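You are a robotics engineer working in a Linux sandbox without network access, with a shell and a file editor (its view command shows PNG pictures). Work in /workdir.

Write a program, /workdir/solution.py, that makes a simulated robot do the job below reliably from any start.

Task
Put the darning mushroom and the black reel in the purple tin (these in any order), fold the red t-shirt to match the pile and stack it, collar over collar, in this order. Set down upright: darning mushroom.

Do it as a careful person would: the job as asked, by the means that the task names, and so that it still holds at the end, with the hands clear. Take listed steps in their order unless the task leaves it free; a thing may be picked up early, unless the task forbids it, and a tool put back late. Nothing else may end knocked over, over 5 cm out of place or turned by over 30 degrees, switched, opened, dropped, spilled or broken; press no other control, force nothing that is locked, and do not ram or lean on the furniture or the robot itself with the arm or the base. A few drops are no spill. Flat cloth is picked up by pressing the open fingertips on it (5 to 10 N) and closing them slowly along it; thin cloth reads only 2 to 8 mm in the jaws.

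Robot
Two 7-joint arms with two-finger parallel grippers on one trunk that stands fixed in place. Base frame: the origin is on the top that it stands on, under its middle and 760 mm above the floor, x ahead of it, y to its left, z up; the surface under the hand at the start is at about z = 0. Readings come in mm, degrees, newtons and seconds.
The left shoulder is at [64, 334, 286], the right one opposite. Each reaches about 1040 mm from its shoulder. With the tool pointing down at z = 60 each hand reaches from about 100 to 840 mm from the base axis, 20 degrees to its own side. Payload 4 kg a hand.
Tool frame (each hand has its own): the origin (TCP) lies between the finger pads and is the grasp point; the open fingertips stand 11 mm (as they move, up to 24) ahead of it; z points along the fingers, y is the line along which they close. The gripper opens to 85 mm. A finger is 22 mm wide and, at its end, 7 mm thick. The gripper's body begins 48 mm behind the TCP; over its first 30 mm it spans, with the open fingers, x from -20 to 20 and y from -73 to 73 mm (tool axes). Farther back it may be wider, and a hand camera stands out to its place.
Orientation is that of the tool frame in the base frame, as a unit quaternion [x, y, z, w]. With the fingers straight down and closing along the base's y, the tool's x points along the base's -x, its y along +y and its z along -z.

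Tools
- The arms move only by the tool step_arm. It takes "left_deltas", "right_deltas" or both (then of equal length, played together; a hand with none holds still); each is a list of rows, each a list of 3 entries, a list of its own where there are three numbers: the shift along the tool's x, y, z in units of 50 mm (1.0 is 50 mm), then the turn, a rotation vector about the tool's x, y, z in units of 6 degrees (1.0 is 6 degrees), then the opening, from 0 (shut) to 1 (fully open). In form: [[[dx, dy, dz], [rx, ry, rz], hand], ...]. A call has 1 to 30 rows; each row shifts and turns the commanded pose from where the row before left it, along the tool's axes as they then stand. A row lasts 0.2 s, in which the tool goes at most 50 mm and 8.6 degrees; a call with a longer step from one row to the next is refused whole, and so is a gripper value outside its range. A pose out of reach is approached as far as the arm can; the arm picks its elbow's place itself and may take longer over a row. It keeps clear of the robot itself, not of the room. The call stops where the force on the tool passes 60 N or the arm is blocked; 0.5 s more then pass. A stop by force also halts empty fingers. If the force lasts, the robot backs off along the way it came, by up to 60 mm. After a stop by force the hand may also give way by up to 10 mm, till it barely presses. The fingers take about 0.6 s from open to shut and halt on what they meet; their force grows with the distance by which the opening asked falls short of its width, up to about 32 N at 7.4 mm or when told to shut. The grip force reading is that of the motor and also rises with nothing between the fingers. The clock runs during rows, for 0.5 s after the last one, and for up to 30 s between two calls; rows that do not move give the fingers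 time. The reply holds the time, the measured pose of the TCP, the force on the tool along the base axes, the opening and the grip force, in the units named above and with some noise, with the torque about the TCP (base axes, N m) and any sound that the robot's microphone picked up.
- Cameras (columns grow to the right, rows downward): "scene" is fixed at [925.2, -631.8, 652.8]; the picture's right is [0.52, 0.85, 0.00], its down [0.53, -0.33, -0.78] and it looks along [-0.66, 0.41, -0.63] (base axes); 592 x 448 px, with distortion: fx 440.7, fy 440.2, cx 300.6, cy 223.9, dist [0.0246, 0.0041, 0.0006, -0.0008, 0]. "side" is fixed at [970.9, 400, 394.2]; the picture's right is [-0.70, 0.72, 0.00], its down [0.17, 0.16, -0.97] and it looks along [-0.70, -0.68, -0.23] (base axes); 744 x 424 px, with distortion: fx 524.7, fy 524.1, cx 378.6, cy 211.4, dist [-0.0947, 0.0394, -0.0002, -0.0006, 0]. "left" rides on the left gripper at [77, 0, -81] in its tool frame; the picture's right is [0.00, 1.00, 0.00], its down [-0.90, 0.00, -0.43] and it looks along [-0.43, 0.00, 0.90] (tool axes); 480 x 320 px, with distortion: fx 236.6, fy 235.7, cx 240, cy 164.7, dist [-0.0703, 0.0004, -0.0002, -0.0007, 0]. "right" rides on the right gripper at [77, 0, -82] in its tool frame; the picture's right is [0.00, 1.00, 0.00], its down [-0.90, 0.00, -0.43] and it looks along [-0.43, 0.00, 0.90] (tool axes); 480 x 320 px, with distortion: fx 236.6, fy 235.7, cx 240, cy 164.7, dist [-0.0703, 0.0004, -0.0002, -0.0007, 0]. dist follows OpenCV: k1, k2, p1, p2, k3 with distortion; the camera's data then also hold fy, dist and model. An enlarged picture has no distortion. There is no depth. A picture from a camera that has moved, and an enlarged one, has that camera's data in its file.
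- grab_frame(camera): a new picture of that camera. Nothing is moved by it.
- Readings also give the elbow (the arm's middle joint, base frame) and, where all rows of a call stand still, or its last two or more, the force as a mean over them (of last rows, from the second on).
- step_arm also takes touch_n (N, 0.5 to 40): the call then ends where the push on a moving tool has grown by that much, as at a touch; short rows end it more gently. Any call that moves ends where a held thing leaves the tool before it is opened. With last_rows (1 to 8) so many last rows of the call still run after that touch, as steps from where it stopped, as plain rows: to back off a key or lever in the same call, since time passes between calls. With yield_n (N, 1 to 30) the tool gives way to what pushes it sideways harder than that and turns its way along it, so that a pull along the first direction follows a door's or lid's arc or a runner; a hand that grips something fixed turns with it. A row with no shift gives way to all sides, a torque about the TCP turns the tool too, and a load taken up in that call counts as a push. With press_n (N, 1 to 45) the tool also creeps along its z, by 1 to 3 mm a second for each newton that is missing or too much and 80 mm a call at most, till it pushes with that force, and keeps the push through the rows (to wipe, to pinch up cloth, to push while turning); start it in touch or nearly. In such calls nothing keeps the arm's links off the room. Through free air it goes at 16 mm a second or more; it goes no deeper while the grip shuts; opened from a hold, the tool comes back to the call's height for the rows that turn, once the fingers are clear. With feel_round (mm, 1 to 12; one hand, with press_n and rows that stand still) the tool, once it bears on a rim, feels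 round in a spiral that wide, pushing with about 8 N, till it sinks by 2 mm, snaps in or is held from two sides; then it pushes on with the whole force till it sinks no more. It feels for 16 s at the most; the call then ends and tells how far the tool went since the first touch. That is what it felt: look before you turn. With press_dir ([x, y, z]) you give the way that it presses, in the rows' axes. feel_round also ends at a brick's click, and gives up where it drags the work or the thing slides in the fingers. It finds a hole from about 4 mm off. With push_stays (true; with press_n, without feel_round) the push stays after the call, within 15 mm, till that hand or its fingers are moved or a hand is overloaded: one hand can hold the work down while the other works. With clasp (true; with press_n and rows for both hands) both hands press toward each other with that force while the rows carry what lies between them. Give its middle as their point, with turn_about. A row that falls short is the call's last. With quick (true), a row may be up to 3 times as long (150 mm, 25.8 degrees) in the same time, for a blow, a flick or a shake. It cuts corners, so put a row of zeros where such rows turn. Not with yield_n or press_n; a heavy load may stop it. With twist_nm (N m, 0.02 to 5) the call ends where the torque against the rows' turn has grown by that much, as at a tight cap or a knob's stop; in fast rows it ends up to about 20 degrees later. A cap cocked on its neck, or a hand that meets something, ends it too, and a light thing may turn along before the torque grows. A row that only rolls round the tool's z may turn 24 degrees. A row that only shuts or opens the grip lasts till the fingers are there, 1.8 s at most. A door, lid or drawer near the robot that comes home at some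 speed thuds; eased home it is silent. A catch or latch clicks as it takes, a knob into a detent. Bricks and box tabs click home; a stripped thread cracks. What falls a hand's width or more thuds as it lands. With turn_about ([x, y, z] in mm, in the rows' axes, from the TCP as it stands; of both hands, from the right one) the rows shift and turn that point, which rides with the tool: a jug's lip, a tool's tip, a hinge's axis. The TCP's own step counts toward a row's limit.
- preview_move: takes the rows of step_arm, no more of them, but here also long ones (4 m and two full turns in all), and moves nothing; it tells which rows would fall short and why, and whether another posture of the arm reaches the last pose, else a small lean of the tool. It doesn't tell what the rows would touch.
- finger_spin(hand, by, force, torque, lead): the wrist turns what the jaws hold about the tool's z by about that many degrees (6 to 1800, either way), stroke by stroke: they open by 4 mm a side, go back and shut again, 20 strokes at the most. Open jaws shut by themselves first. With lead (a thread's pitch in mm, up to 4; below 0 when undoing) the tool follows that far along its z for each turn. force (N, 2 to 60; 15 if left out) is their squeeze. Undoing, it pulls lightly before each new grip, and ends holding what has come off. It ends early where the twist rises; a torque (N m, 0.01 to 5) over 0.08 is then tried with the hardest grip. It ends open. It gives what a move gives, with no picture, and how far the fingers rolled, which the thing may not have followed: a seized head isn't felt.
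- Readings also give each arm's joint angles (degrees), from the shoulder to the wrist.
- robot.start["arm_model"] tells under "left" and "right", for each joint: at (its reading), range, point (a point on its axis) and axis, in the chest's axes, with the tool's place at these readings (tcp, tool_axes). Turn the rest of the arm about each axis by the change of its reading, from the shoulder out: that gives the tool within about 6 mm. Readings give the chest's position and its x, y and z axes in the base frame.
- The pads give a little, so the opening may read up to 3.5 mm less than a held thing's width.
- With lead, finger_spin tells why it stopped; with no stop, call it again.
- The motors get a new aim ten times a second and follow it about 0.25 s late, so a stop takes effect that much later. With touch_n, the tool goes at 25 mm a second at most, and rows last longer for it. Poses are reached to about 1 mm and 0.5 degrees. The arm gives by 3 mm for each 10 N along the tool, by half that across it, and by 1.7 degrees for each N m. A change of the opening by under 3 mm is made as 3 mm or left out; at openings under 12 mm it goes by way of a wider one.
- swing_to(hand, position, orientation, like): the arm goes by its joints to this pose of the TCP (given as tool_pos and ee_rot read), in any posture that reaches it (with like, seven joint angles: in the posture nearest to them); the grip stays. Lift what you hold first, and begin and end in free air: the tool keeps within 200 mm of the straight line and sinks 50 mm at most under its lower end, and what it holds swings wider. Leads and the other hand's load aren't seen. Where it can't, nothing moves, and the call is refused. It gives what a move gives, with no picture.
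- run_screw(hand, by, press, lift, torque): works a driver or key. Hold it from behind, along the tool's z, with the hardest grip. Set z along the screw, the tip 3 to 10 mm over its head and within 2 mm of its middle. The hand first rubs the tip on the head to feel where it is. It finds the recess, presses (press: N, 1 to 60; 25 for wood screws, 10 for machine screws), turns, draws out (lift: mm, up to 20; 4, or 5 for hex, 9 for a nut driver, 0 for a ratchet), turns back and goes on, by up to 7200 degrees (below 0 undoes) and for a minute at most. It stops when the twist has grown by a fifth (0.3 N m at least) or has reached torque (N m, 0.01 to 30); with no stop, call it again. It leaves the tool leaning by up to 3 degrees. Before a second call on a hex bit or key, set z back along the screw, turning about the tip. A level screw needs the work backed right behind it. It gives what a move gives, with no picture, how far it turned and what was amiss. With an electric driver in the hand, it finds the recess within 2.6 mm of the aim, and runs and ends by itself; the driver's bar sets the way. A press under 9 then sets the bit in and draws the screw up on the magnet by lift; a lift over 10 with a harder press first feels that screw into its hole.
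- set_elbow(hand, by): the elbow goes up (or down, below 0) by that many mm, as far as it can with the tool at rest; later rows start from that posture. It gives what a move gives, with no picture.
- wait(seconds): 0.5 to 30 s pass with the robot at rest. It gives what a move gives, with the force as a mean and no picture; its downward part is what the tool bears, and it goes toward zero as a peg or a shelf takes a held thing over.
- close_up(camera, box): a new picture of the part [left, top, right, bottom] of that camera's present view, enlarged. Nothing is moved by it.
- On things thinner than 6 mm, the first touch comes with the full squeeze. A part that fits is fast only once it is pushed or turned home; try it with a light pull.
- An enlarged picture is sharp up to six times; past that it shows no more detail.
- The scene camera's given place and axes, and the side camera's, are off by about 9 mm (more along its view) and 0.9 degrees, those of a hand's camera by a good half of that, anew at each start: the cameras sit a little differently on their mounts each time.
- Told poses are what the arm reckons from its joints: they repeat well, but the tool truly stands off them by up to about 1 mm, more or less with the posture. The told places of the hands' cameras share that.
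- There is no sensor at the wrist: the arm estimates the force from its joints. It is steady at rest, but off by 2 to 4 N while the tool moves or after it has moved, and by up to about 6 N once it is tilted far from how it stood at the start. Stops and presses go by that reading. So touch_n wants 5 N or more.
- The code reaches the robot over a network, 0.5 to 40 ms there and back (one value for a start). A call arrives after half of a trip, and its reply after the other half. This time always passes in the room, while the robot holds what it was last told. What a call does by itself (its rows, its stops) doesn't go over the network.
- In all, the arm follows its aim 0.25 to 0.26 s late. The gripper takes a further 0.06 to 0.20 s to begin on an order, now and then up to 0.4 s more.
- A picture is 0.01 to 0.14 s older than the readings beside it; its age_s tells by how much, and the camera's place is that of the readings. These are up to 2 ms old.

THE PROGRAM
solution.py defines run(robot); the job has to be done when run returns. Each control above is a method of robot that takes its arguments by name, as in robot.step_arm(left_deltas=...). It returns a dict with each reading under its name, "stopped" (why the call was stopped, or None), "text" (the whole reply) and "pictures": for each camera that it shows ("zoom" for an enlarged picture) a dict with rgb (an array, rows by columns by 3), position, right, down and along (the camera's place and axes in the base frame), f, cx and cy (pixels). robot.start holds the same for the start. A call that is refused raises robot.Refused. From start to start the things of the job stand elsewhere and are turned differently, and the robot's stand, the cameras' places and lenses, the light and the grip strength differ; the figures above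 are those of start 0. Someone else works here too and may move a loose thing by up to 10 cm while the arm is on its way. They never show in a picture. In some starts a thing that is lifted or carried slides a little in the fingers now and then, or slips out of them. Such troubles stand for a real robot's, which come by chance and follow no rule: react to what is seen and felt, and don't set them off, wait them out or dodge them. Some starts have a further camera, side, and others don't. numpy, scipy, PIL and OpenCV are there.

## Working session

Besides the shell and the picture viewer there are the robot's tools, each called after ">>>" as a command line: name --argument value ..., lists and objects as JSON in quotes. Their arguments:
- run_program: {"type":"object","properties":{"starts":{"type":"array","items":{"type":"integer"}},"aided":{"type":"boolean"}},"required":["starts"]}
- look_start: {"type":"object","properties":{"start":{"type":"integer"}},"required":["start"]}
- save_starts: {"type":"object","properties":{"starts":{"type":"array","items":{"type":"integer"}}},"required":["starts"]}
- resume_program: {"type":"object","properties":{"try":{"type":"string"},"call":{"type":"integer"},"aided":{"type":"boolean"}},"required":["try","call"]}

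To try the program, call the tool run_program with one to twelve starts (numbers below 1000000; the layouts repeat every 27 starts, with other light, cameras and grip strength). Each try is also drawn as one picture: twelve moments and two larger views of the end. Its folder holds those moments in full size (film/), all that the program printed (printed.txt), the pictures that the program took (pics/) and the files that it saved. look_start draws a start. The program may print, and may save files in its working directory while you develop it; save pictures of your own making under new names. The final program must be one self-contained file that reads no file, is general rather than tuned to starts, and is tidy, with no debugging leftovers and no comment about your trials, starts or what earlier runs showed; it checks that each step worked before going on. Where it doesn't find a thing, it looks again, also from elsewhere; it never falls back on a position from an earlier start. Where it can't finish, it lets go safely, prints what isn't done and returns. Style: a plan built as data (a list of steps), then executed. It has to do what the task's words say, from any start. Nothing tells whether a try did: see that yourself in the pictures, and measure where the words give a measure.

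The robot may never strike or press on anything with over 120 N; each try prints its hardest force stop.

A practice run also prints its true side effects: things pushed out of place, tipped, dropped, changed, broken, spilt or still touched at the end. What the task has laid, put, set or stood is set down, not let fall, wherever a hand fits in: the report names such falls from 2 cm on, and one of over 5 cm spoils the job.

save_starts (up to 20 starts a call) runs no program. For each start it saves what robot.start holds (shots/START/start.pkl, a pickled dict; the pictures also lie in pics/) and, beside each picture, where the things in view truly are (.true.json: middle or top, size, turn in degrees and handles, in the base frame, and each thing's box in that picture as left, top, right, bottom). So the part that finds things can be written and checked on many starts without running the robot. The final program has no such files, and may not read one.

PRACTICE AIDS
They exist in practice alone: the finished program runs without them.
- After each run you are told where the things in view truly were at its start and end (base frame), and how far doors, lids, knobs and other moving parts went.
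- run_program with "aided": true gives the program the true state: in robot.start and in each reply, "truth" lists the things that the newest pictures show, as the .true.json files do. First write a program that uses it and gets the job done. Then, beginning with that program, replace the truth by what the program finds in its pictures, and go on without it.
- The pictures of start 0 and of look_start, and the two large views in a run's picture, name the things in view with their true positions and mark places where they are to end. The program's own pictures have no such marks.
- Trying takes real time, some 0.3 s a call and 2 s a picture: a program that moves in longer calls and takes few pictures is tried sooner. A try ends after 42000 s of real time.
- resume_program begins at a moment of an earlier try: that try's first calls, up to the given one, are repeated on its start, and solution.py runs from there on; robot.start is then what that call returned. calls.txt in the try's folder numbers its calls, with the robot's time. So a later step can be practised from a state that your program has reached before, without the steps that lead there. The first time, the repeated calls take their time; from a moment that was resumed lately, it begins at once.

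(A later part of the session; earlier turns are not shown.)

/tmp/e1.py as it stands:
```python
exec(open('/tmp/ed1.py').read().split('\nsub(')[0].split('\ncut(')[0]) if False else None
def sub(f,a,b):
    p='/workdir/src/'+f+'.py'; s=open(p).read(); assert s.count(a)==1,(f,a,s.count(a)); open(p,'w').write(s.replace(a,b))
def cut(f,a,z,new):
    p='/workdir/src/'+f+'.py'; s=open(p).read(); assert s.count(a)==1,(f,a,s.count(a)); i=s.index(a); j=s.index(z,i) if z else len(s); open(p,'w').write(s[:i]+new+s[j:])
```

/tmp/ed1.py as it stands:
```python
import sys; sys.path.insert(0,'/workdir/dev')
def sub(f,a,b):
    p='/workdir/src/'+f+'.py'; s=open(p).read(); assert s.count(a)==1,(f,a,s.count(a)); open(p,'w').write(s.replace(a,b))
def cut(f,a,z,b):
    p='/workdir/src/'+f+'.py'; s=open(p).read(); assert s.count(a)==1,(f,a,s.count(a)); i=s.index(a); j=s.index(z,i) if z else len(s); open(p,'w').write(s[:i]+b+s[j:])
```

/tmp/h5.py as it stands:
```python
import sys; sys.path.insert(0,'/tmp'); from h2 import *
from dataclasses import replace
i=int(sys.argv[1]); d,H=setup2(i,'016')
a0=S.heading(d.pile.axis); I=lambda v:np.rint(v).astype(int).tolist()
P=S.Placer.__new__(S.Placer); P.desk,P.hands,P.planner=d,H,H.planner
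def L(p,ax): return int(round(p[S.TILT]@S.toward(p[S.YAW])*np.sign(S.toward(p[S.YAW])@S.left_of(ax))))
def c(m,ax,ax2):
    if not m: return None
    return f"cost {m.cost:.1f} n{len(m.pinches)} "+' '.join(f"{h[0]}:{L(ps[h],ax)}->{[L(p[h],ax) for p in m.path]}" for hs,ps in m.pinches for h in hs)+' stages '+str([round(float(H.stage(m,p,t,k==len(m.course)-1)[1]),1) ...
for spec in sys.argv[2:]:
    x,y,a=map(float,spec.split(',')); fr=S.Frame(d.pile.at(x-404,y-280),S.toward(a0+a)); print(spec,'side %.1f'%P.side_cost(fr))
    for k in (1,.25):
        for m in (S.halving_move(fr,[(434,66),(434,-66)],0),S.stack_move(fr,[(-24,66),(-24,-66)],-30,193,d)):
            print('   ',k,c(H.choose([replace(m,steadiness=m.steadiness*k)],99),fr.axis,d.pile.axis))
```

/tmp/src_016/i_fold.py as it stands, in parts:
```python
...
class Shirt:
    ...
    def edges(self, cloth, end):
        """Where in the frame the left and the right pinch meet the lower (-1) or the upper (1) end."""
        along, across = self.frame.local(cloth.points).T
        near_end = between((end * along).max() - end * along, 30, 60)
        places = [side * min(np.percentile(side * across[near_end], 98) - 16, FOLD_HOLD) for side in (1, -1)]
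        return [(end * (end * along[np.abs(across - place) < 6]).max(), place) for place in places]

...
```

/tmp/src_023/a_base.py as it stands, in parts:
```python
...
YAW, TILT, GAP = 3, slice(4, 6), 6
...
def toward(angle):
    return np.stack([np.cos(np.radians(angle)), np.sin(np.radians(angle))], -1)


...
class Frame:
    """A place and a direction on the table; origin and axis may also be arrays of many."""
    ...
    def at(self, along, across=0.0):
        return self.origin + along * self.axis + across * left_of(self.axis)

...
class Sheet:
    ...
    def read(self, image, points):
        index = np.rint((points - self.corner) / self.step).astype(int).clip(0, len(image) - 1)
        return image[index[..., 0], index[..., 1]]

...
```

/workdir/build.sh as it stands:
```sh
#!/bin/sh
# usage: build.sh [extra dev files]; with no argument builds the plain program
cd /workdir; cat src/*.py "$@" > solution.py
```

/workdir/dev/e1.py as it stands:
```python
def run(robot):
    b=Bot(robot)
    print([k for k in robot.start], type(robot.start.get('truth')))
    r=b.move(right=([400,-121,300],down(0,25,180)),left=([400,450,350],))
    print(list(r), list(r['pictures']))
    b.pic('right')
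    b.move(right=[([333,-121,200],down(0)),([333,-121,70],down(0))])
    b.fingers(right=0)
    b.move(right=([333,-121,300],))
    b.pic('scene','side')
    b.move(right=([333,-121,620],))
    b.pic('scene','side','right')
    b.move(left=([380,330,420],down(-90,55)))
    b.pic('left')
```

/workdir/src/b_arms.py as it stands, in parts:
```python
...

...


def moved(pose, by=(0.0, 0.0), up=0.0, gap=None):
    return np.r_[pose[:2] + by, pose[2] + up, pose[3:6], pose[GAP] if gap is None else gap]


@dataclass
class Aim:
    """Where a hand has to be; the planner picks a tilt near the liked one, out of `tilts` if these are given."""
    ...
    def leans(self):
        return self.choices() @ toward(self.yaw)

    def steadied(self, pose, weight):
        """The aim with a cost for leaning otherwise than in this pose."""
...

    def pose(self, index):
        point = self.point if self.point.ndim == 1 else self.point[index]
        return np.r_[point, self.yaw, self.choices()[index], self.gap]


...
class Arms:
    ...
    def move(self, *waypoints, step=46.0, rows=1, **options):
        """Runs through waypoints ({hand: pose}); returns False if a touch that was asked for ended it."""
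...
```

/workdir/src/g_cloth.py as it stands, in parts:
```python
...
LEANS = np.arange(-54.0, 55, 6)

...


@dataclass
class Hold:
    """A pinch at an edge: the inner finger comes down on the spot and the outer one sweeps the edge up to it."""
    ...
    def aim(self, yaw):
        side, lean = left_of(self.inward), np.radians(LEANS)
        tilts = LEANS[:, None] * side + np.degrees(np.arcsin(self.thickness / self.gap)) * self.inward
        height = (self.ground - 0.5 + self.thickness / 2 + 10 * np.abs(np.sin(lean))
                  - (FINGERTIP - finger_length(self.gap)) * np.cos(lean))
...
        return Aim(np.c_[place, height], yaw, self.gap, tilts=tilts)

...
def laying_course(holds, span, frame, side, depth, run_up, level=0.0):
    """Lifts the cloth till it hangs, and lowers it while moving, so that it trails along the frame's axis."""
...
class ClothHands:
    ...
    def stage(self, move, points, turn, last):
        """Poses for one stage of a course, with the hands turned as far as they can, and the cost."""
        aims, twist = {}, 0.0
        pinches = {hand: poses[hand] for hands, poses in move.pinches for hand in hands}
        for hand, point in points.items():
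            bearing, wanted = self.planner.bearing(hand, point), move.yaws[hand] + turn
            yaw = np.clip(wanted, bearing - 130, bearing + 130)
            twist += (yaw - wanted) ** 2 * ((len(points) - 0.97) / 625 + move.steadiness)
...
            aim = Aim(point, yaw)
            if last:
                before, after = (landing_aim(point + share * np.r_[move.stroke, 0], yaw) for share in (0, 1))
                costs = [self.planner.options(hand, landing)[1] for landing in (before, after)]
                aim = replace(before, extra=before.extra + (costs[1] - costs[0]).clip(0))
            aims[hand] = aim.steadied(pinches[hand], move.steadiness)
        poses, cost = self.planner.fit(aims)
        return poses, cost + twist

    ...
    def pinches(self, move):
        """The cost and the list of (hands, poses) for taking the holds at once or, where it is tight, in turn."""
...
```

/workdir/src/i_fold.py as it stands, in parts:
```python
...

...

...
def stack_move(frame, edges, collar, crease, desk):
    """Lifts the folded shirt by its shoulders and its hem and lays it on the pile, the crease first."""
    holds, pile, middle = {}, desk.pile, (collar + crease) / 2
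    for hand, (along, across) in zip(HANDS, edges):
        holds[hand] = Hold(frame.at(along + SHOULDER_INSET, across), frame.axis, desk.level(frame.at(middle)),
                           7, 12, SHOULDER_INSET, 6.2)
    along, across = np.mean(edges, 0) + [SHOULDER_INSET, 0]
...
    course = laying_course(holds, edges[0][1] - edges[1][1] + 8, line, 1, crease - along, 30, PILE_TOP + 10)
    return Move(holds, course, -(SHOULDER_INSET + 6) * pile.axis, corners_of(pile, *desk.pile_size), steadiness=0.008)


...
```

View /workdir/view/a.png

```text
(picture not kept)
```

```bash
cd /workdir; cat > /tmp/p4.py <<'EOF'
exec(open('/tmp/e1.py').read())
sub('g_cloth','''@dataclass
class Hold:''','''def heel(lean):
    """How far the middle of a leaning fingertip lies beside its lower corner."""
    return 10 * np.cos(np.radians(lean)) * np.clip(lean / 11, -1, 1)


@dataclass
class Hold:''')
sub('g_cloth','place = self.spot - self.gap / 2 * self.inward + (10 * np.cos(lean) * (5 * lean).clip(-1, 1))[:, None] * side','place = self.spot - self.gap / 2 * self.inward + heel(LEANS)[:, None] * side')
sub('g_cloth','''            aim = Aim(point, yaw)
            if last:''','''            point = point + (not move.span) * np.r_[heel(lean_of(pinches[hand])) * toward(yaw), 0]
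            aim = Aim(point, yaw)
            if last:''')
sub('b_arms','''def moved(pose''','''def lean_of(pose):
    """How far the fingers lean about their closing line."""
    return pose[TILT] @ toward(pose[YAW])


def moved(pose''')
sub('b_arms','''        """How far each choice leans about the fingers' closing line."""
''','')
sub('b_arms','(self.leans() - pose[TILT] @ toward(pose[YAW])) ** 2','(self.leans() - lean_of(pose)) ** 2')
sub('i_fold','line = Frame(pile.at(along - middle, across), pile.axis)','line = Frame(pile.at(along - middle - LAY_LEAD, across), pile.axis)')
sub('i_fold','laying_course(holds, edges[0][1] - edges[1][1], line','laying_course(holds, edges[0][1] - edges[1][1] + 8, line')
sub('i_fold','SHOULDER_HOLD, SHOULDER_INSET, PAST_HEM, FRONT_SEAM = 66.0, 52.0, 24.0, 0.06','SHOULDER_HOLD, SHOULDER_INSET, PAST_HEM, LAY_LEAD, FRONT_SEAM = 66.0, 52.0, 24.0, 11.0, 0.06')
EOF
python3 /tmp/p4.py; ./build.sh; python3 /tmp/h5.py 1 107,-31,-22 124,-220,28 115,-100,0 140,-30,-32;  python3 /tmp/h5.py 11 103,-97,-3 130,-200,25 130,-30,-28; grep -h DESK runs/016_start*/log.txt
```

```text
107,-31,-22 side 0.4
    1 cost 18.8 n1 l:-30->[-33, -33, -33, -31, -24] r:-6->[-4, -4, -4, -7, -6] stages [0.6, 0.6, 0.6, 1.4, 15.4]
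    1 cost 48.9 n2 l:-12->[-19, -15, -17, -17, -18, -30] r:-6->[0, -2, -1, -1, 0, 0] stages [1.4, 1.0, 1.0, 1.0, 1.4, 3.2]
    0.25 cost 14.8 n1 l:-24->[-22, -22, -22, -25, -24] r:0->[0, 0, 0, -3, 6] stages [0.2, 0.2, 0.8, 4.4, 11.6]
    0.25 cost 46.6 n2 l:-12->[-25, -15, -17, -17, -25, -30] r:-6->[-2, -2, -1, -1, 0, 0] stages [0.8, 0.9, 0.7, 0.7, 0.8, 1.1]
124,-220,28 side 0.6
    1 cost 5.9 n1 l:0->[0, 0, 0, 0, 0] r:36->[35, 35, 35, 35, 48] stages [0.5, 0.5, 0.5, 0.5, 4.8]
    1 cost 27.5 n1 l:30->[25, 15, 27, 22, 17, 12] r:42->[39, 41, 39, 41, 44, 42] stages [1.6, 2.7, 1.9, 1.9, 3.0, 5.3]
    0.25 cost 5.0 n1 l:0->[-6, -6, -6, 0, 0] r:36->[31, 31, 31, 35, 48] stages [0.5, 0.5, 0.5, 0.5, 3.9]
    0.25 cost 24.5 n1 l:30->[14, 15, 10, 10, 10, 6] r:42->[41, 39, 36, 36, 38, 36] stages [1.3, 1.4, 1.5, 1.5, 1.6, 2.8]
115,-100,0 side 2.4
    1 cost 35.2 n1 l:-24->[-28, -23, -22, -25, -30] r:-6->[-7, -7, -6, -5, -6] stages [0.5, 1.3, 5.0, 11.3, 32.1]
    1 cost 53.1 n2 r:-18->[-8, -17, -9, -2, -8, -6] l:18->[8, 0, 0, 0, -6, -6] stages [2.6, 5.1, 5.3, 5.6, 7.2, 12.9]
    0.25 cost 23.1 n1 l:-30->[-28, -28, -29, -25, -36] r:-12->[-7, -7, -7, -5, -18] stages [0.4, 0.7, 2.2, 4.6, 21.4]
    0.25 cost 45.5 n2 r:-18->[-8, 5, -1, 6, -1, 6] l:30->[3, 2, -2, 5, 4, 0] stages [4.3, 3.5, 3.3, 2.9, 2.9, 5.6]
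140,-30,-32 side 1.4
    1 cost 15.2 n1 l:-36->[-35, -35, -35, -35, -24] r:-6->[-7, -7, -7, -7, -6] stages [0.5, 0.5, 0.5, 0.6, 10.1]
    1 cost 18.4 n2 l:0->[-3, -7, 1, -13, -13, -18] r:-12->[-11, -10, -7, -10, -10, -6] stages [0.8, 1.1, 1.0, 2.1, 2.1, 4.2]
    0.25 cost 13.7 n1 l:-36->[-37, -37, -35, -35, -24] r:-6->[-6, -6, -3, -6, -6] stages [0.6, 0.6, 0.6, 0.7, 11.3]
    0.25 cost 15.8 n2 l:0->[-10, 0, -6, -6, -6, -18] r:-12->[-5, -2, -5, -5, -5, 0] stages [0.7, 0.7, 0.6, 0.7, 0.7, 1.7]
103,-97,-3 side 0.7
    1 cost 11.8 n1 l:-24->[-21, -21, -21, -21, -24] r:42->[42, 42, 42, 42, 48] stages [1.0, 1.0, 1.0, 1.0, 10.3]
    1 cost 22.1 n1 l:-24->[-22, -22, -22, -22, -22, -24] r:42->[41, 41, 42, 39, 39, 36] stages [2.2, 1.0, 1.0, 1.0, 1.0, 2.2]
    0.25 cost 11.6 n1 l:-24->[-21, -21, -21, -21, -24] r:36->[28, 28, 28, 35, 48] stages [0.6, 0.6, 0.6, 0.7, 10.5]
    0.25 cost 21.0 n1 l:-24->[-22, -21, -21, -21, -21, -12] r:42->[36, 36, 36, 36, 37, 24] stages [1.3, 0.8, 0.8, 0.8, 0.8, 1.6]
130,-200,25 side 3.4
    1 cost 16.7 n1 l:0->[-1, -1, -1, -2, 12] r:30->[28, 28, 28, 28, 36] stages [0.4, 0.4, 0.4, 0.5, 13.8]
    1 None
    0.25 cost 15.4 n1 l:0->[-2, -2, -2, -2, 12] r:30->[25, 25, 25, 25, 36] stages [0.5, 0.5, 0.5, 0.5, 12.7]
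    0.25 None
130,-30,-28 side 7.4
    1 cost 81.0 n1 l:-54->[-51, -47, -49, -51, -42] r:-24->[-22, -22, -22, -21, -30] stages [1.6, 1.6, 2.0, 2.7, 42.1]
    1 cost 40.4 n2 l:-12->[-20, -20, -13, -12, -12, -36] r:-42->[-26, -37, -37, -37, -37, -18] stages [5.4, 4.8, 3.1, 2.9, 3.1, 14.4]
    0.25 cost 76.6 n1 l:-54->[-51, -46, -42, -37, -24] r:-24->[-19, -16, -19, -21, -48] stages [1.4, 1.3, 1.6, 2.4, 41.2]
    0.25 cost 29.9 n2 l:-12->[-26, -34, -27, -19, -12, -24] r:-42->[-25, -23, -23, -23, -22, -6] stages [2.6, 3.4, 2.7, 2.5, 2.4, 4.9]
DESK [406, 284] 2 [222, 185] true [404.0, 280.0, 40.0] 91.0 places 969
DESK [402, 278] 2 [223, 187] true [404.0, 280.0, 40.0] 91.0 places 1113
DESK [415, 66] 3 [224, 187] true [410.0, 73.0, 40.0] 93.0 places 802
DESK [449, -1] 47 [223, 187] true [442.0, -2.0, 40.0] 136.0 places 1024
DESK [448, -16] 47 [224, 188] true [441.0, -11.0, 41.0] 136.0 places 1184
DESK [443, -14] 47 [224, 186] true [441.0, -11.0, 40.0] 136.0 places 1026
DESK [435, 2] 47 [224, 185] true [432.0, 0.0, 40.0] 136.0 places 1240
DESK [446, -10] 47 [225, 188] true [441.0, -11.0, 40.0] 136.0 places 1160
DESK [408, 281] 2 [222, 185] true [404.0, 280.0, 41.0] 91.0 places 796
DESK [413, 283] 4 [224, 187] true [404.0, 280.0, 40.0] 91.0 places 1015
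DESK [407, 278] 2 [222, 188] true [404.0, 280.0, 40.0] 91.0 places 957
DESK [434, 7] 48 [223, 187] true [436.0, 5.0, 40.0] 136.0 places 1084
```

```bash
cd /workdir && wc -l src/* && cat build.sh && cat src/a_base.py src/b_arms.py
```

```text
   117 src/a_base.py
   381 src/b_arms.py
   270 src/c_sight.py
   150 src/d_shirt.py
   229 src/e_tin.py
    69 src/f_desk.py
   351 src/g_cloth.py
   278 src/h_spread.py
   166 src/i_fold.py
    76 src/j_job.py
  2087 total
#!/bin/sh
# usage: build.sh [extra dev files]; with no argument builds the plain program
cd /workdir; cat src/*.py "$@" > solution.py
"""Put the darning mushroom and the black reel in the purple tin, then fold the red t-shirt onto the pile.

Lengths are in mm and angles in degrees, in the robot's base frame. A hand's pose is the vector
(x, y, z, yaw, tilt_x, tilt_y, opening): the place of its shut fingertips, the heading of its camera
side, and the lean of its fingers from straight down.
"""
import itertools
import re
from contextlib import suppress
from dataclasses import dataclass, replace

import cv2
import numpy as np
from scipy import ndimage, optimize
from scipy.spatial.transform import Rotation

HANDS = ("left", "right")
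YAW, TILT, GAP = 3, slice(4, 6), 6
OPEN = 85.0


class Trouble(Exception):
    """A step did not go as planned."""


class Shortfall(Trouble):
    """An arm did not get to where it was sent."""


class Untidy(Trouble):
    """The shirt does not lie as a step needs it or should have left it."""


# ---------------------------------------------------------------- geometry

def wrap(angle, period=360):
    return (angle + period / 2) % period - period / 2


def norm(v):
    return np.linalg.norm(v, axis=-1)


def unit(v):
    v = np.asarray(v, float)
    return v / np.maximum(norm(v), 1e-9)[..., None]


def dot(a, b):
    return np.sum(a * b, axis=-1)


def heading(v):
    return np.degrees(np.arctan2(v[..., 1], v[..., 0]))


def toward(angle):
    return np.stack([np.cos(np.radians(angle)), np.sin(np.radians(angle))], -1)


def left_of(v):
    return np.stack([-v[..., 1], v[..., 0]], -1)


def over(value, scale):
    """A penalty that is zero up to 0 and reaches one at the scale."""
    return (np.maximum(value, 0) / scale) ** 2


@dataclass
class Frame:
    """A place and a direction on the table; origin and axis may also be arrays of many."""
    origin: np.ndarray
    axis: np.ndarray

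    def at(self, along, across=0.0):
        return self.origin + along * self.axis + across * left_of(self.axis)

    def turned(self, vector):
        return vector[0] * self.axis + vector[1] * left_of(self.axis)

    def local(self, points):
        offset = points - self.origin
        return np.stack([dot(offset, self.axis), dot(offset, left_of(self.axis))], -1)


class Sheet:
    """A square raster on a level plane, with rows along x and columns along y."""

    def __init__(self, centre, half, step):
        self.corner, self.step = np.asarray(centre[:2], float) - half, step
        ticks = np.arange(0, 2 * half + step, step)
        self.points = self.corner + np.stack(np.meshgrid(ticks, ticks, indexing="ij"), -1)

    def read(self, image, points):
        index = np.rint((points - self.corner) / self.step).astype(int).clip(0, len(image) - 1)
        return image[index[..., 0], index[..., 1]]

    def fill(self, polygon):
        image = np.zeros(self.points.shape[:2], np.uint8)
        corners = (np.asarray(polygon) - self.corner)[:, ::-1] / self.step
        return cv2.fillPoly(image, [np.rint(corners * 16).astype(np.int32)], 1, shift=4) > 0

    def distance(self, mask):
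        """Distance from the mask, negative inside it."""
        def depth(m):
            return cv2.distanceTransform(m.astype(np.uint8), cv2.DIST_L2, 5).clip(0, 1e4)
        return (depth(~mask) - depth(mask) + np.where(mask, 0.5, -0.5)) * self.step

    def outline(self, mask):
        contours = cv2.findContours(mask.astype(np.uint8), cv2.RETR_EXTERNAL, cv2.CHAIN_APPROX_NONE)[0]
        return self.corner + self.step * max(contours, key=len)[:, 0, ::-1]

    def area(self, mask):
        return mask.sum() * self.step ** 2


# ---------------------------------------------------------------- the arms

UPPER_ARM, FOREARM, WRIST_TO_TCP, FINGERTIP = 421.0, 314.0, 310.0, 24.0
HAND_BALLS = np.array([
    (0, 0, 5, 16), (0, 0, -28, 26), (0, 42, -60, 28), (0, -42, -60, 28), (0, 0, -100, 42), (80, 0, -92, 25),
    (-50, 0, -112, 20), (56, 26, -152, 26), (56, -26, -152, 26), (0, 0, -155, 46), (0, 0, -210, 46),
    (0, 0, -260, 50), (0, 0, -310, 58)], float)
FOREARM_BALLS = np.array([(0.22, 52), (0.48, 58), (0.74, 68), (1.0, 80)])
UPPER_BALLS = np.array([(0.0, 60), (0.27, 60), (0.52, 66), (0.76, 72)])
RADII = np.r_[HAND_BALLS[:, 3], FOREARM_BALLS[:, 1], UPPER_BALLS[:, 1]]
TILT_CHANGES = np.array([t for t in itertools.product(np.arange(-77.0, 78, 7), repeat=2) if np.hypot(*t) < 80])
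FEASIBLE, TRANSIT_HEIGHT, CLUTTER_HEIGHT, GIVE = 6.0, 180.0, 70.0, 0.3


def other_hand(hand):
    return HANDS[hand == "left"]


def tool_axes(yaw, tilts):
    tilts = np.atleast_2d(tilts)
    lean = Rotation.from_rotvec(np.c_[tilts[:, 1], -tilts[:, 0], np.zeros(len(tilts))], degrees=True)
    c, s = toward(yaw)
    return lean.as_matrix() @ np.array([[c, s, 0], [s, -c, 0], [0, 0, -1]])


def axes_of(pose):
    return tool_axes(pose[YAW], pose[TILT])[0]


def tcp_of(pose):
    return pose[:3] - FINGERTIP * axes_of(pose)[:, 2]


def finger_length(gap):
    """How far the fingertips stand ahead of the TCP at this opening."""
    return FINGERTIP - 57 * (1 - np.sqrt(1 - ((gap / 2 - 5) / 57) ** 2))


def lean_of(pose):
    """How far the fingers lean about their closing line."""
    return pose[TILT] @ toward(pose[YAW])


def moved(pose, by=(0.0, 0.0), up=0.0, gap=None):
    return np.r_[pose[:2] + by, pose[2] + up, pose[3:6], pose[GAP] if gap is None else gap]


@dataclass
class Aim:
    """Where a hand has to be; the planner picks a tilt near the liked one, out of `tilts` if these are given."""
    point: np.ndarray
    yaw: float
    gap: float = 0.0
    liked: tuple = (0.0, 0.0)
    tilts: np.ndarray = None
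    extra: np.ndarray = 0.0

    def choices(self):
        return self.liked + TILT_CHANGES if self.tilts is None else np.atleast_2d(self.tilts)

    def leans(self):
        return self.choices() @ toward(self.yaw)

    def steadied(self, pose, weight):
        """The aim with a cost for leaning otherwise than in this pose."""
        return replace(self, extra=self.extra + weight * (self.leans() - lean_of(pose)) ** 2)

    def pose(self, index):
        point = self.point if self.point.ndim == 1 else self.point[index]
        return np.r_[point, self.yaw, self.choices()[index], self.gap]


class Planner:
    """Rates and chooses hand poses by the reach of the arms and by the room around them."""

    def __init__(self, start):
        self.shoulder = {}
        for hand in HANDS:
            joints = np.array(start["arm_model"][hand]["point"]) + start["chest position"]
            self.shoulder[hand] = np.r_[joints[0, :2], joints[1, 2]]
        self.columns = [(s[:2], 50.0, s[2] + 50) for s in self.shoulder.values()]
        self.columns += [(np.zeros(2), 60.0, 135.0), (np.zeros(2), 25.0, 1500.0)]
        self.heights = lambda points: CLUTTER_HEIGHT
        self.radii, self.levels = np.arange(10.0, 1300, 10), np.arange(0.0, 601, 50)
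        radial = np.c_[np.arange(-45.0, 71, 5), np.zeros(24)]
        spots = np.stack(np.meshgrid(self.radii, [0.0], self.levels, indexing="ij"), -1)[:, 0, :, None]
        strain = self.posture(np.r_[0, 0, self.shoulder["left"][2]], spots, tool_axes(0, radial), 0)[0]
        self.reach_table = (strain + (radial[:, 0] / 50) ** 2).min(-1)

    @staticmethod
    def posture(shoulder, point, axes, yaw):
        """Strain, elbow and wrist of an arm that holds its elbow up."""
        fingers = axes[..., 2]
        wrist = point - (FINGERTIP + WRIST_TO_TCP) * fingers
        span = wrist - shoulder
        length, radius = norm(span), norm(span[..., :2])
        out = unit(span * [1, 1, 0])
        reach = length.clip(120, UPPER_ARM + FOREARM - 1)
        rise = np.arctan2(span[..., 2], radius) + np.arccos(
            (UPPER_ARM ** 2 + reach ** 2 - FOREARM ** 2) / (2 * UPPER_ARM * reach))
        elbow = shoulder + UPPER_ARM * (np.cos(rise)[..., None] * out + np.sin(rise)[..., None] * [0, 0, 1])
        forearm = unit(wrist - elbow)
        hinge = unit(np.cross(forearm, fingers))
        bend = np.degrees(np.arccos(dot(forearm, fingers).clip(-1, 1)))
        swing = np.degrees(np.arccos(dot(hinge, np.cross([0, 0, 1], out)).clip(-1, 1)))
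        roll = np.degrees(np.arctan2(dot(axes[..., 0], hinge), dot(axes[..., 0], np.cross(fingers, hinge))))
        turn = yaw - heading(span)
        roll = np.abs(turn + wrap(roll - turn))
        strain = (over(length - 680, 22) + over(length - 716, 4) + over(305 - length, 25) + over(200 - radius, 80)
                  + over(bend - 100, 8) + over(30 - bend, 12) + over(swing - 50, 25) + over(roll - 140, 13))
        return strain, elbow, wrist

    def joints(self, hand, pose):
        """Rough joint angles of the posture in which the planner expects an arm to hold this pose."""
        shoulder, axes, sign = self.shoulder[hand], axes_of(pose), -1 if hand == "left" else 1
        _, elbow, wrist = self.posture(shoulder, pose[:3], axes, pose[YAW])
        links = unit([(0, 0, 1), elbow - shoulder, wrist - elbow, axes[:, 2]])
        lift, elbow_bend, wrist_bend = np.degrees(np.arccos(dot(links[1:], links[:-1])))
        plane, lift = heading(wrist - shoulder), lift * np.sign((elbow - shoulder)[:2] @ (wrist - shoulder)[:2])
        return [sign * plane, lift, 0, elbow_bend, 0, wrist_bend, sign * np.clip(pose[YAW] - plane, -170, 170)]

    def reach(self, hand, points, z):
        """A quick rating of many places for one hand, whose arm has to pass the pole and the other arm's foot."""
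        shoulder, column = self.shoulder[hand][:2], self.reach_table[:, np.abs(self.levels - z).argmin()]
        span = points - shoulder
        nearest = shoulder + span * (dot(-shoulder, span) / dot(span, span)).clip(0, 1)[..., None]
        return (np.interp(norm(span), self.radii, column) + over(125 - norm(nearest), 25)
                + over(260 - norm(points - self.shoulder[other_hand(hand)][:2]), 50))

    def reach_of_either(self, points):
        return np.minimum(*(self.reach(hand, points, 0) for hand in HANDS))

    def reach_of_both(self, left, right, z=0):
        """A quick rating of many pairs of places, which also keeps the arms from crossing."""
        from_left, from_right = (unit((left + right) / 2 - self.shoulder[hand][:2]) for hand in HANDS)
        crossing = np.abs(wrap(heading(left - right) - heading(from_right - from_left)))
        return self.reach("left", left, z) + self.reach("right", right, z) + over(crossing - 35, 28)

    def bearing(self, hand, point):
        return heading(np.asarray(point)[:2] - self.shoulder[hand][:2])

    def options(self, hand, aim):
        """For each tilt that an aim leaves to choose, the balls that make up the arm and the cost."""
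        tilts = aim.choices()
        axes, shoulder = tool_axes(aim.yaw, tilts), self.shoulder[hand]
        cost, elbow, wrist = self.posture(shoulder, aim.point, axes, aim.yaw)
        balls = np.concatenate([
            aim.point[..., None, :] + (HAND_BALLS[:, :3] - [0, 0, FINGERTIP]) @ axes.transpose(0, 2, 1),
            wrist[:, None] + FOREARM_BALLS[:, :1] * (elbow - wrist)[:, None],
            shoulder + UPPER_BALLS[:, :1] * (elbow - shoulder)[:, None]], 1)
        for centre, radius, top in self.columns:
            part = slice(-len(UPPER_BALLS) if np.allclose(centre, shoulder[:2]) else None)
            room = np.hypot((norm(balls[:, part, :2] - centre) - radius).clip(0), (balls[:, part, 2] - top).clip(0))
            cost = cost + over(30 - (room - RADII[part]).min(1), 10)
        part = slice(2, len(HAND_BALLS) + 2)
        cost = cost + over(10 - (balls[:, part, 2] - RADII[part] - self.heights(balls[:, part, :2])).min(1), 6)
        return balls, cost + aim.extra + (norm(tilts - aim.liked) / 50) ** 2 + over(norm(tilts) - 78, 3)

    @staticmethod
    def clash(balls, others, margin=42):
        squares = dot(balls, balls)[..., None] + dot(others, others) - 2 * balls @ others.T
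        room = np.sqrt(squares.clip(0)) - RADII[:, None] - RADII
        return over(margin - room.min((1, 2)), margin / 3.2)

    def balls(self, hand, pose):
        return self.options(hand, Aim(pose[:3], pose[YAW], tilts=pose[TILT]))[0][0]

    def fit(self, aims, standing=None):
        """Poses for the aimed hands and their cost, with any other hand standing where it is."""
        options = {hand: self.options(hand, aim) for hand, aim in aims.items()}
        pick = {hand: cost.argmin() for hand, (_, cost) in options.items()}
        balls = {hand: self.balls(hand, pose) for hand, pose in (standing or {}).items() if hand not in aims}
        balls.update({hand: options[hand][0][pick[hand]] for hand in aims})
        clash = self.clash(balls["left"][None], balls["right"])[0] if len(balls) == 2 else 0.0
        for weight in (0.03, 0.2, 1.0) if clash > 0.05 else ():
            for hand, (shapes, cost) in options.items():
                clashes = self.clash(shapes, balls[other_hand(hand)])
                pick[hand] = (cost + weight * clashes).argmin()
                balls[hand], clash = shapes[pick[hand]], clashes[pick[hand]]
        poses = {hand: aim.pose(pick[hand]) for hand, aim in aims.items()}
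        return poses, clash + sum(options[hand][1][pick[hand]] for hand in aims)

    def raised(self, hand, pose):
        """The pose lifted into free air."""
        if pose[2] >= TRANSIT_HEIGHT:
            return pose
        return self.fit({hand: Aim(np.r_[pose[:2], TRANSIT_HEIGHT], pose[YAW], pose[GAP], pose[TILT])})[0][hand]

    def ease(self, start, waypoints):
        """The way with poses put in whose tilts keep the arms in reach and apart."""
        way = []
        for end in waypoints:
            change = {hand: pose - start[hand] for hand, pose in end.items()}
            count = 2 + int(max(max(norm(d[:3]) / 110, abs(d[YAW]) / 45) for d in change.values()))
            for share in np.arange(1, count) / count:
                midway = {hand: start[hand] + share * d for hand, d in change.items()}
                way.append(self.fit({h: Aim(p[:3], p[YAW], p[GAP], p[TILT]) for h, p in midway.items()}, start)[0])
            way.append(end)
            start = {**start, **end}
        return way

    def rests(self, hand, gap):
        """Raised poses ahead of a hand's own shoulder."""
        return [self.fit({hand: Aim(np.r_[self.shoulder[hand][:2] + radius * toward(angle), 420], angle, gap)})[0][hand]
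                for angle in np.arange(-45.0, 46, 15) for radius in (380, 500)]

    def aside(self, hand, pose, others, sight=None):
        """The nearest pose that keeps a hand from the other arm's poses and from a camera's lines of sight."""
        poses = [self.raised(hand, pose)] + self.rests(hand, pose[GAP])
        balls = np.array([self.balls(hand, rest) for rest in poses])
        cost = norm(np.array(poses)[:, :3] - pose[:3]) / 500
        cost += 4 * np.max([self.clash(balls, self.balls(other_hand(hand), other), 80) for other in others], 0)
        if sight is not None:
            room = norm(balls[:, :, None] - sight) - RADII[:, None]
            cost += over(35 - room.min((1, 2)), 20)
        return poses[cost.argmin()]

    def routes(self, start, goal):
        """Lists of (hand, pose) that take the hands to the goal one at a time, those with most room first."""
        def crowding(legs):
            poses, worst = dict(start), 0.0
            for hand, pose in legs:
                other = self.balls(other_hand(hand), poses[other_hand(hand)])
                sweep = np.array([self.balls(hand, midway) for midway in np.linspace(poses[hand], pose, 6)[1:]])
                worst, poses[hand] = max(worst, self.clash(sweep, other).max()), pose
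            return worst + 2 * len(legs)

        routes = [[(hand, goal[hand]) for hand in order] for order in itertools.permutations(goal)]
        for hand in goal:
            other = other_hand(hand)
            rests = self.rests(other, start[other][GAP])
            rest = self.aside(other, rests[len(rests) // 2], [start[hand], goal[hand]])
            routes.append([(other, rest), (hand, goal[hand]), (other, goal.get(other, start[other]))])
        return sorted(routes, key=crowding)


class Arms:
    """Moves the hands through poses and tells when they do not get there."""

    def __init__(self, robot, planner):
        self.robot, self.planner, self.reply = robot, planner, robot.start
        self.pose = {}
        self.accept_measured()

    def measured(self, hand, near_yaw=None):
        axes = Rotation.from_quat(self.reply[hand + "_ee_rot"]).as_matrix()
        point = self.reply[hand + "_tool_pos"] + FINGERTIP * axes[:, 2]
        tilt = unit(axes[:2, 2]) * np.degrees(np.arccos(np.clip(-axes[2, 2], -1, 1)))
        yaw = -heading(axes[:, 0] @ tool_axes(0, tilt)[0])
        near_yaw = self.planner.bearing(hand, point) if near_yaw is None else near_yaw
        return np.r_[point, near_yaw + wrap(yaw - near_yaw), tilt, self.gap(hand)]

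    def accept_measured(self):
        for hand in HANDS:
            old = self.pose.get(hand)
            pose = self.measured(hand, None if old is None else old[YAW])
            self.pose[hand] = pose if old is None else moved(pose, gap=old[GAP])

    def gap(self, hand):
        return float(self.reply[hand + "_finger_gap"])

    def force(self, hand):
        return np.array(self.reply[hand + "_ft_force"], float)

    def now(self, hand):
        return moved(self.measured(hand, self.pose[hand][YAW]), gap=self.pose[hand][GAP])

    def commanded(self, hand):
        """The pose last sent, or the measured one if the hand is farther off than its load explains."""
        shift, turn = self.row(self.pose[hand], self.now(hand))
        astray = max(norm(shift), 1.5 * norm(turn)) > 2.5 + 0.4 * norm(self.force(hand))
        return self.now(hand) if astray else self.pose[hand]

    @staticmethod
    def row(before, after):
        axes = axes_of(before)
        return ((tcp_of(after) - tcp_of(before)) @ axes,
                Rotation.from_matrix(axes.T @ axes_of(after)).as_rotvec(degrees=True))

    def travel(self, goal, later=(), sight=None):
        """Goes through free air; a hand with no goal makes room for this and the later poses of the other."""
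        if len(goal) == 1:
            (hand, pose), = goal.items()
            idle = other_hand(hand)
            rest = self.planner.aside(idle, self.pose[idle], [pose] + [poses[hand] for poses in later], sight)
            goal = goal if np.allclose(rest, self.pose[idle]) else {**goal, idle: rest}
        low = {hand: self.planner.raised(hand, self.pose[hand]) for hand in HANDS if self.pose[hand][2] < 140}
        if low:
            with suppress(Shortfall):
                self.move(low)
        for legs in self.planner.routes(self.pose, {hand: self.planner.raised(hand, goal[hand]) for hand in goal}):
            if all(self.swing(hand, pose) or self.slide(hand, pose) for hand, pose in legs):
                break
        else:
            raise Shortfall("there is no free way for the arms")
        if not all(np.allclose(pose, self.pose[hand]) for hand, pose in goal.items()):
            self.move(goal)

    def swing(self, hand, pose):
        """Takes a hand to a pose by its joints; tells whether the arm found a way."""
        try:
            self.reply = self.robot.swing_to(
                hand=hand, position=tcp_of(pose).tolist(), like=list(map(float, self.planner.joints(hand, pose))),
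                orientation=Rotation.from_matrix(axes_of(pose)).as_quat().tolist())
        except self.robot.Refused:
            return False
        self.pose[hand] = moved(pose, gap=self.pose[hand][GAP])
        if self.reply["stopped"]:
            self.accept_measured()
            raise Trouble(self.reply["stopped"])
        return True

    def slide(self, hand, pose):
        """Takes a hand to a pose in a straight line, if nothing of the robot is in the way; tells whether it did."""
        way = self.planner.ease(self.pose, [{hand: pose}])
        return self.can_follow(way) and self.move(*way)

    def can_follow(self, waypoints):
        """Whether the arms, as they now stand, would get through these waypoints with a slight shortfall at most."""
        track = [waypoints[k] for k in np.unique(np.linspace(0, len(waypoints) - 1, 30).round().astype(int))]
        try:
            text = self.robot.preview_move(**self.deltas(track, limited=False))["text"]
        except self.robot.Refused:
            return True
        shortfalls = re.findall(r"row ([\d, ]+)\(.*?short by ([\d.]+) mm and ([\d.]+) degrees", text)
        return all(rows.count(",") < 3 and float(mm) < 12 and float(degrees) < 10 for rows, mm, degrees in shortfalls)

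    def carry(self, waypoints, step=40.0):
        self.move(*self.planner.ease(self.pose, waypoints), step=step)

    def come_down(self, poses):
        """Lowers the hands slowly to these poses, or till they bear on something."""
        if not self.move(poses, step=5, touch_n=10) and len(poses) > 1:
            for hand in [hand for hand in poses if self.force(hand)[2] < 6]:
                self.move({hand: poses[hand]}, step=5, touch_n=10)

    def shift(self, hands, by=(0.0, 0.0), up=0.0, gap=None, **options):
        return self.move({hand: moved(self.pose[hand], by, up, gap) for hand in hands}, **options)

    def rows(self, start, end, step, least):
        """Poses from start to end, so close together that each is one row."""
        count = least
        while True:
            leg = [{h: start[h] + (end[h] - start[h]) * k / count for h in start} for k in range(count + 1)]
            steps = [self.row(a[h], b[h]) for a, b in zip(leg, leg[1:]) for h in start]
            excess = max(max(norm(shift) / step, norm(turn) / 8.2) for shift, turn in steps)
            if excess <= 1:
                return leg[1:]
            count = max(count + 1, int(count * excess))

    def move(self, *waypoints, step=46.0, rows=1, **options):
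        """Runs through waypoints ({hand: pose}); returns False if a touch that was asked for ended it."""
        hands = [hand for hand in HANDS if any(hand in waypoint for waypoint in waypoints)]
        track = [{hand: self.pose[hand] for hand in hands}]
        for waypoint in waypoints:
            track += self.rows(track[-1], {**track[-1], **waypoint}, step, rows)
        for part in np.array_split(np.array(track[1:]), -(-(len(track) - 1) // 30)):
            self.reply = self.robot.step_arm(**self.deltas(part), **options)
            self.pose.update(part[-1])
            if self.reply["stopped"]:
                self.accept_measured()
                if "touch_n" in options:
                    return False
                raise Trouble(self.reply["stopped"])
            if max(norm(self.now(hand)[:3] - self.pose[hand][:3]) for hand in hands) > 25:
                self.accept_measured()
                raise Shortfall("a hand did not reach its pose")
        return True

    def deltas(self, track, limited=True):
        """The rows of a call that leads through these poses."""
        deltas = {}
        for hand in track[0]:
            poses = [self.commanded(hand)] + [poses[hand] for poses in track]
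            deltas[hand + "_deltas"] = [
                [list(shift / max(50.0, limited * norm(shift) * 1.004)),
                 list(turn / max(6.0, limited * norm(turn) / 1.425)), float(np.clip(after[GAP] / OPEN, 0, 1))]
                for (shift, turn), after in zip(map(self.row, poses, poses[1:]), poses[1:])]
        return deltas
```

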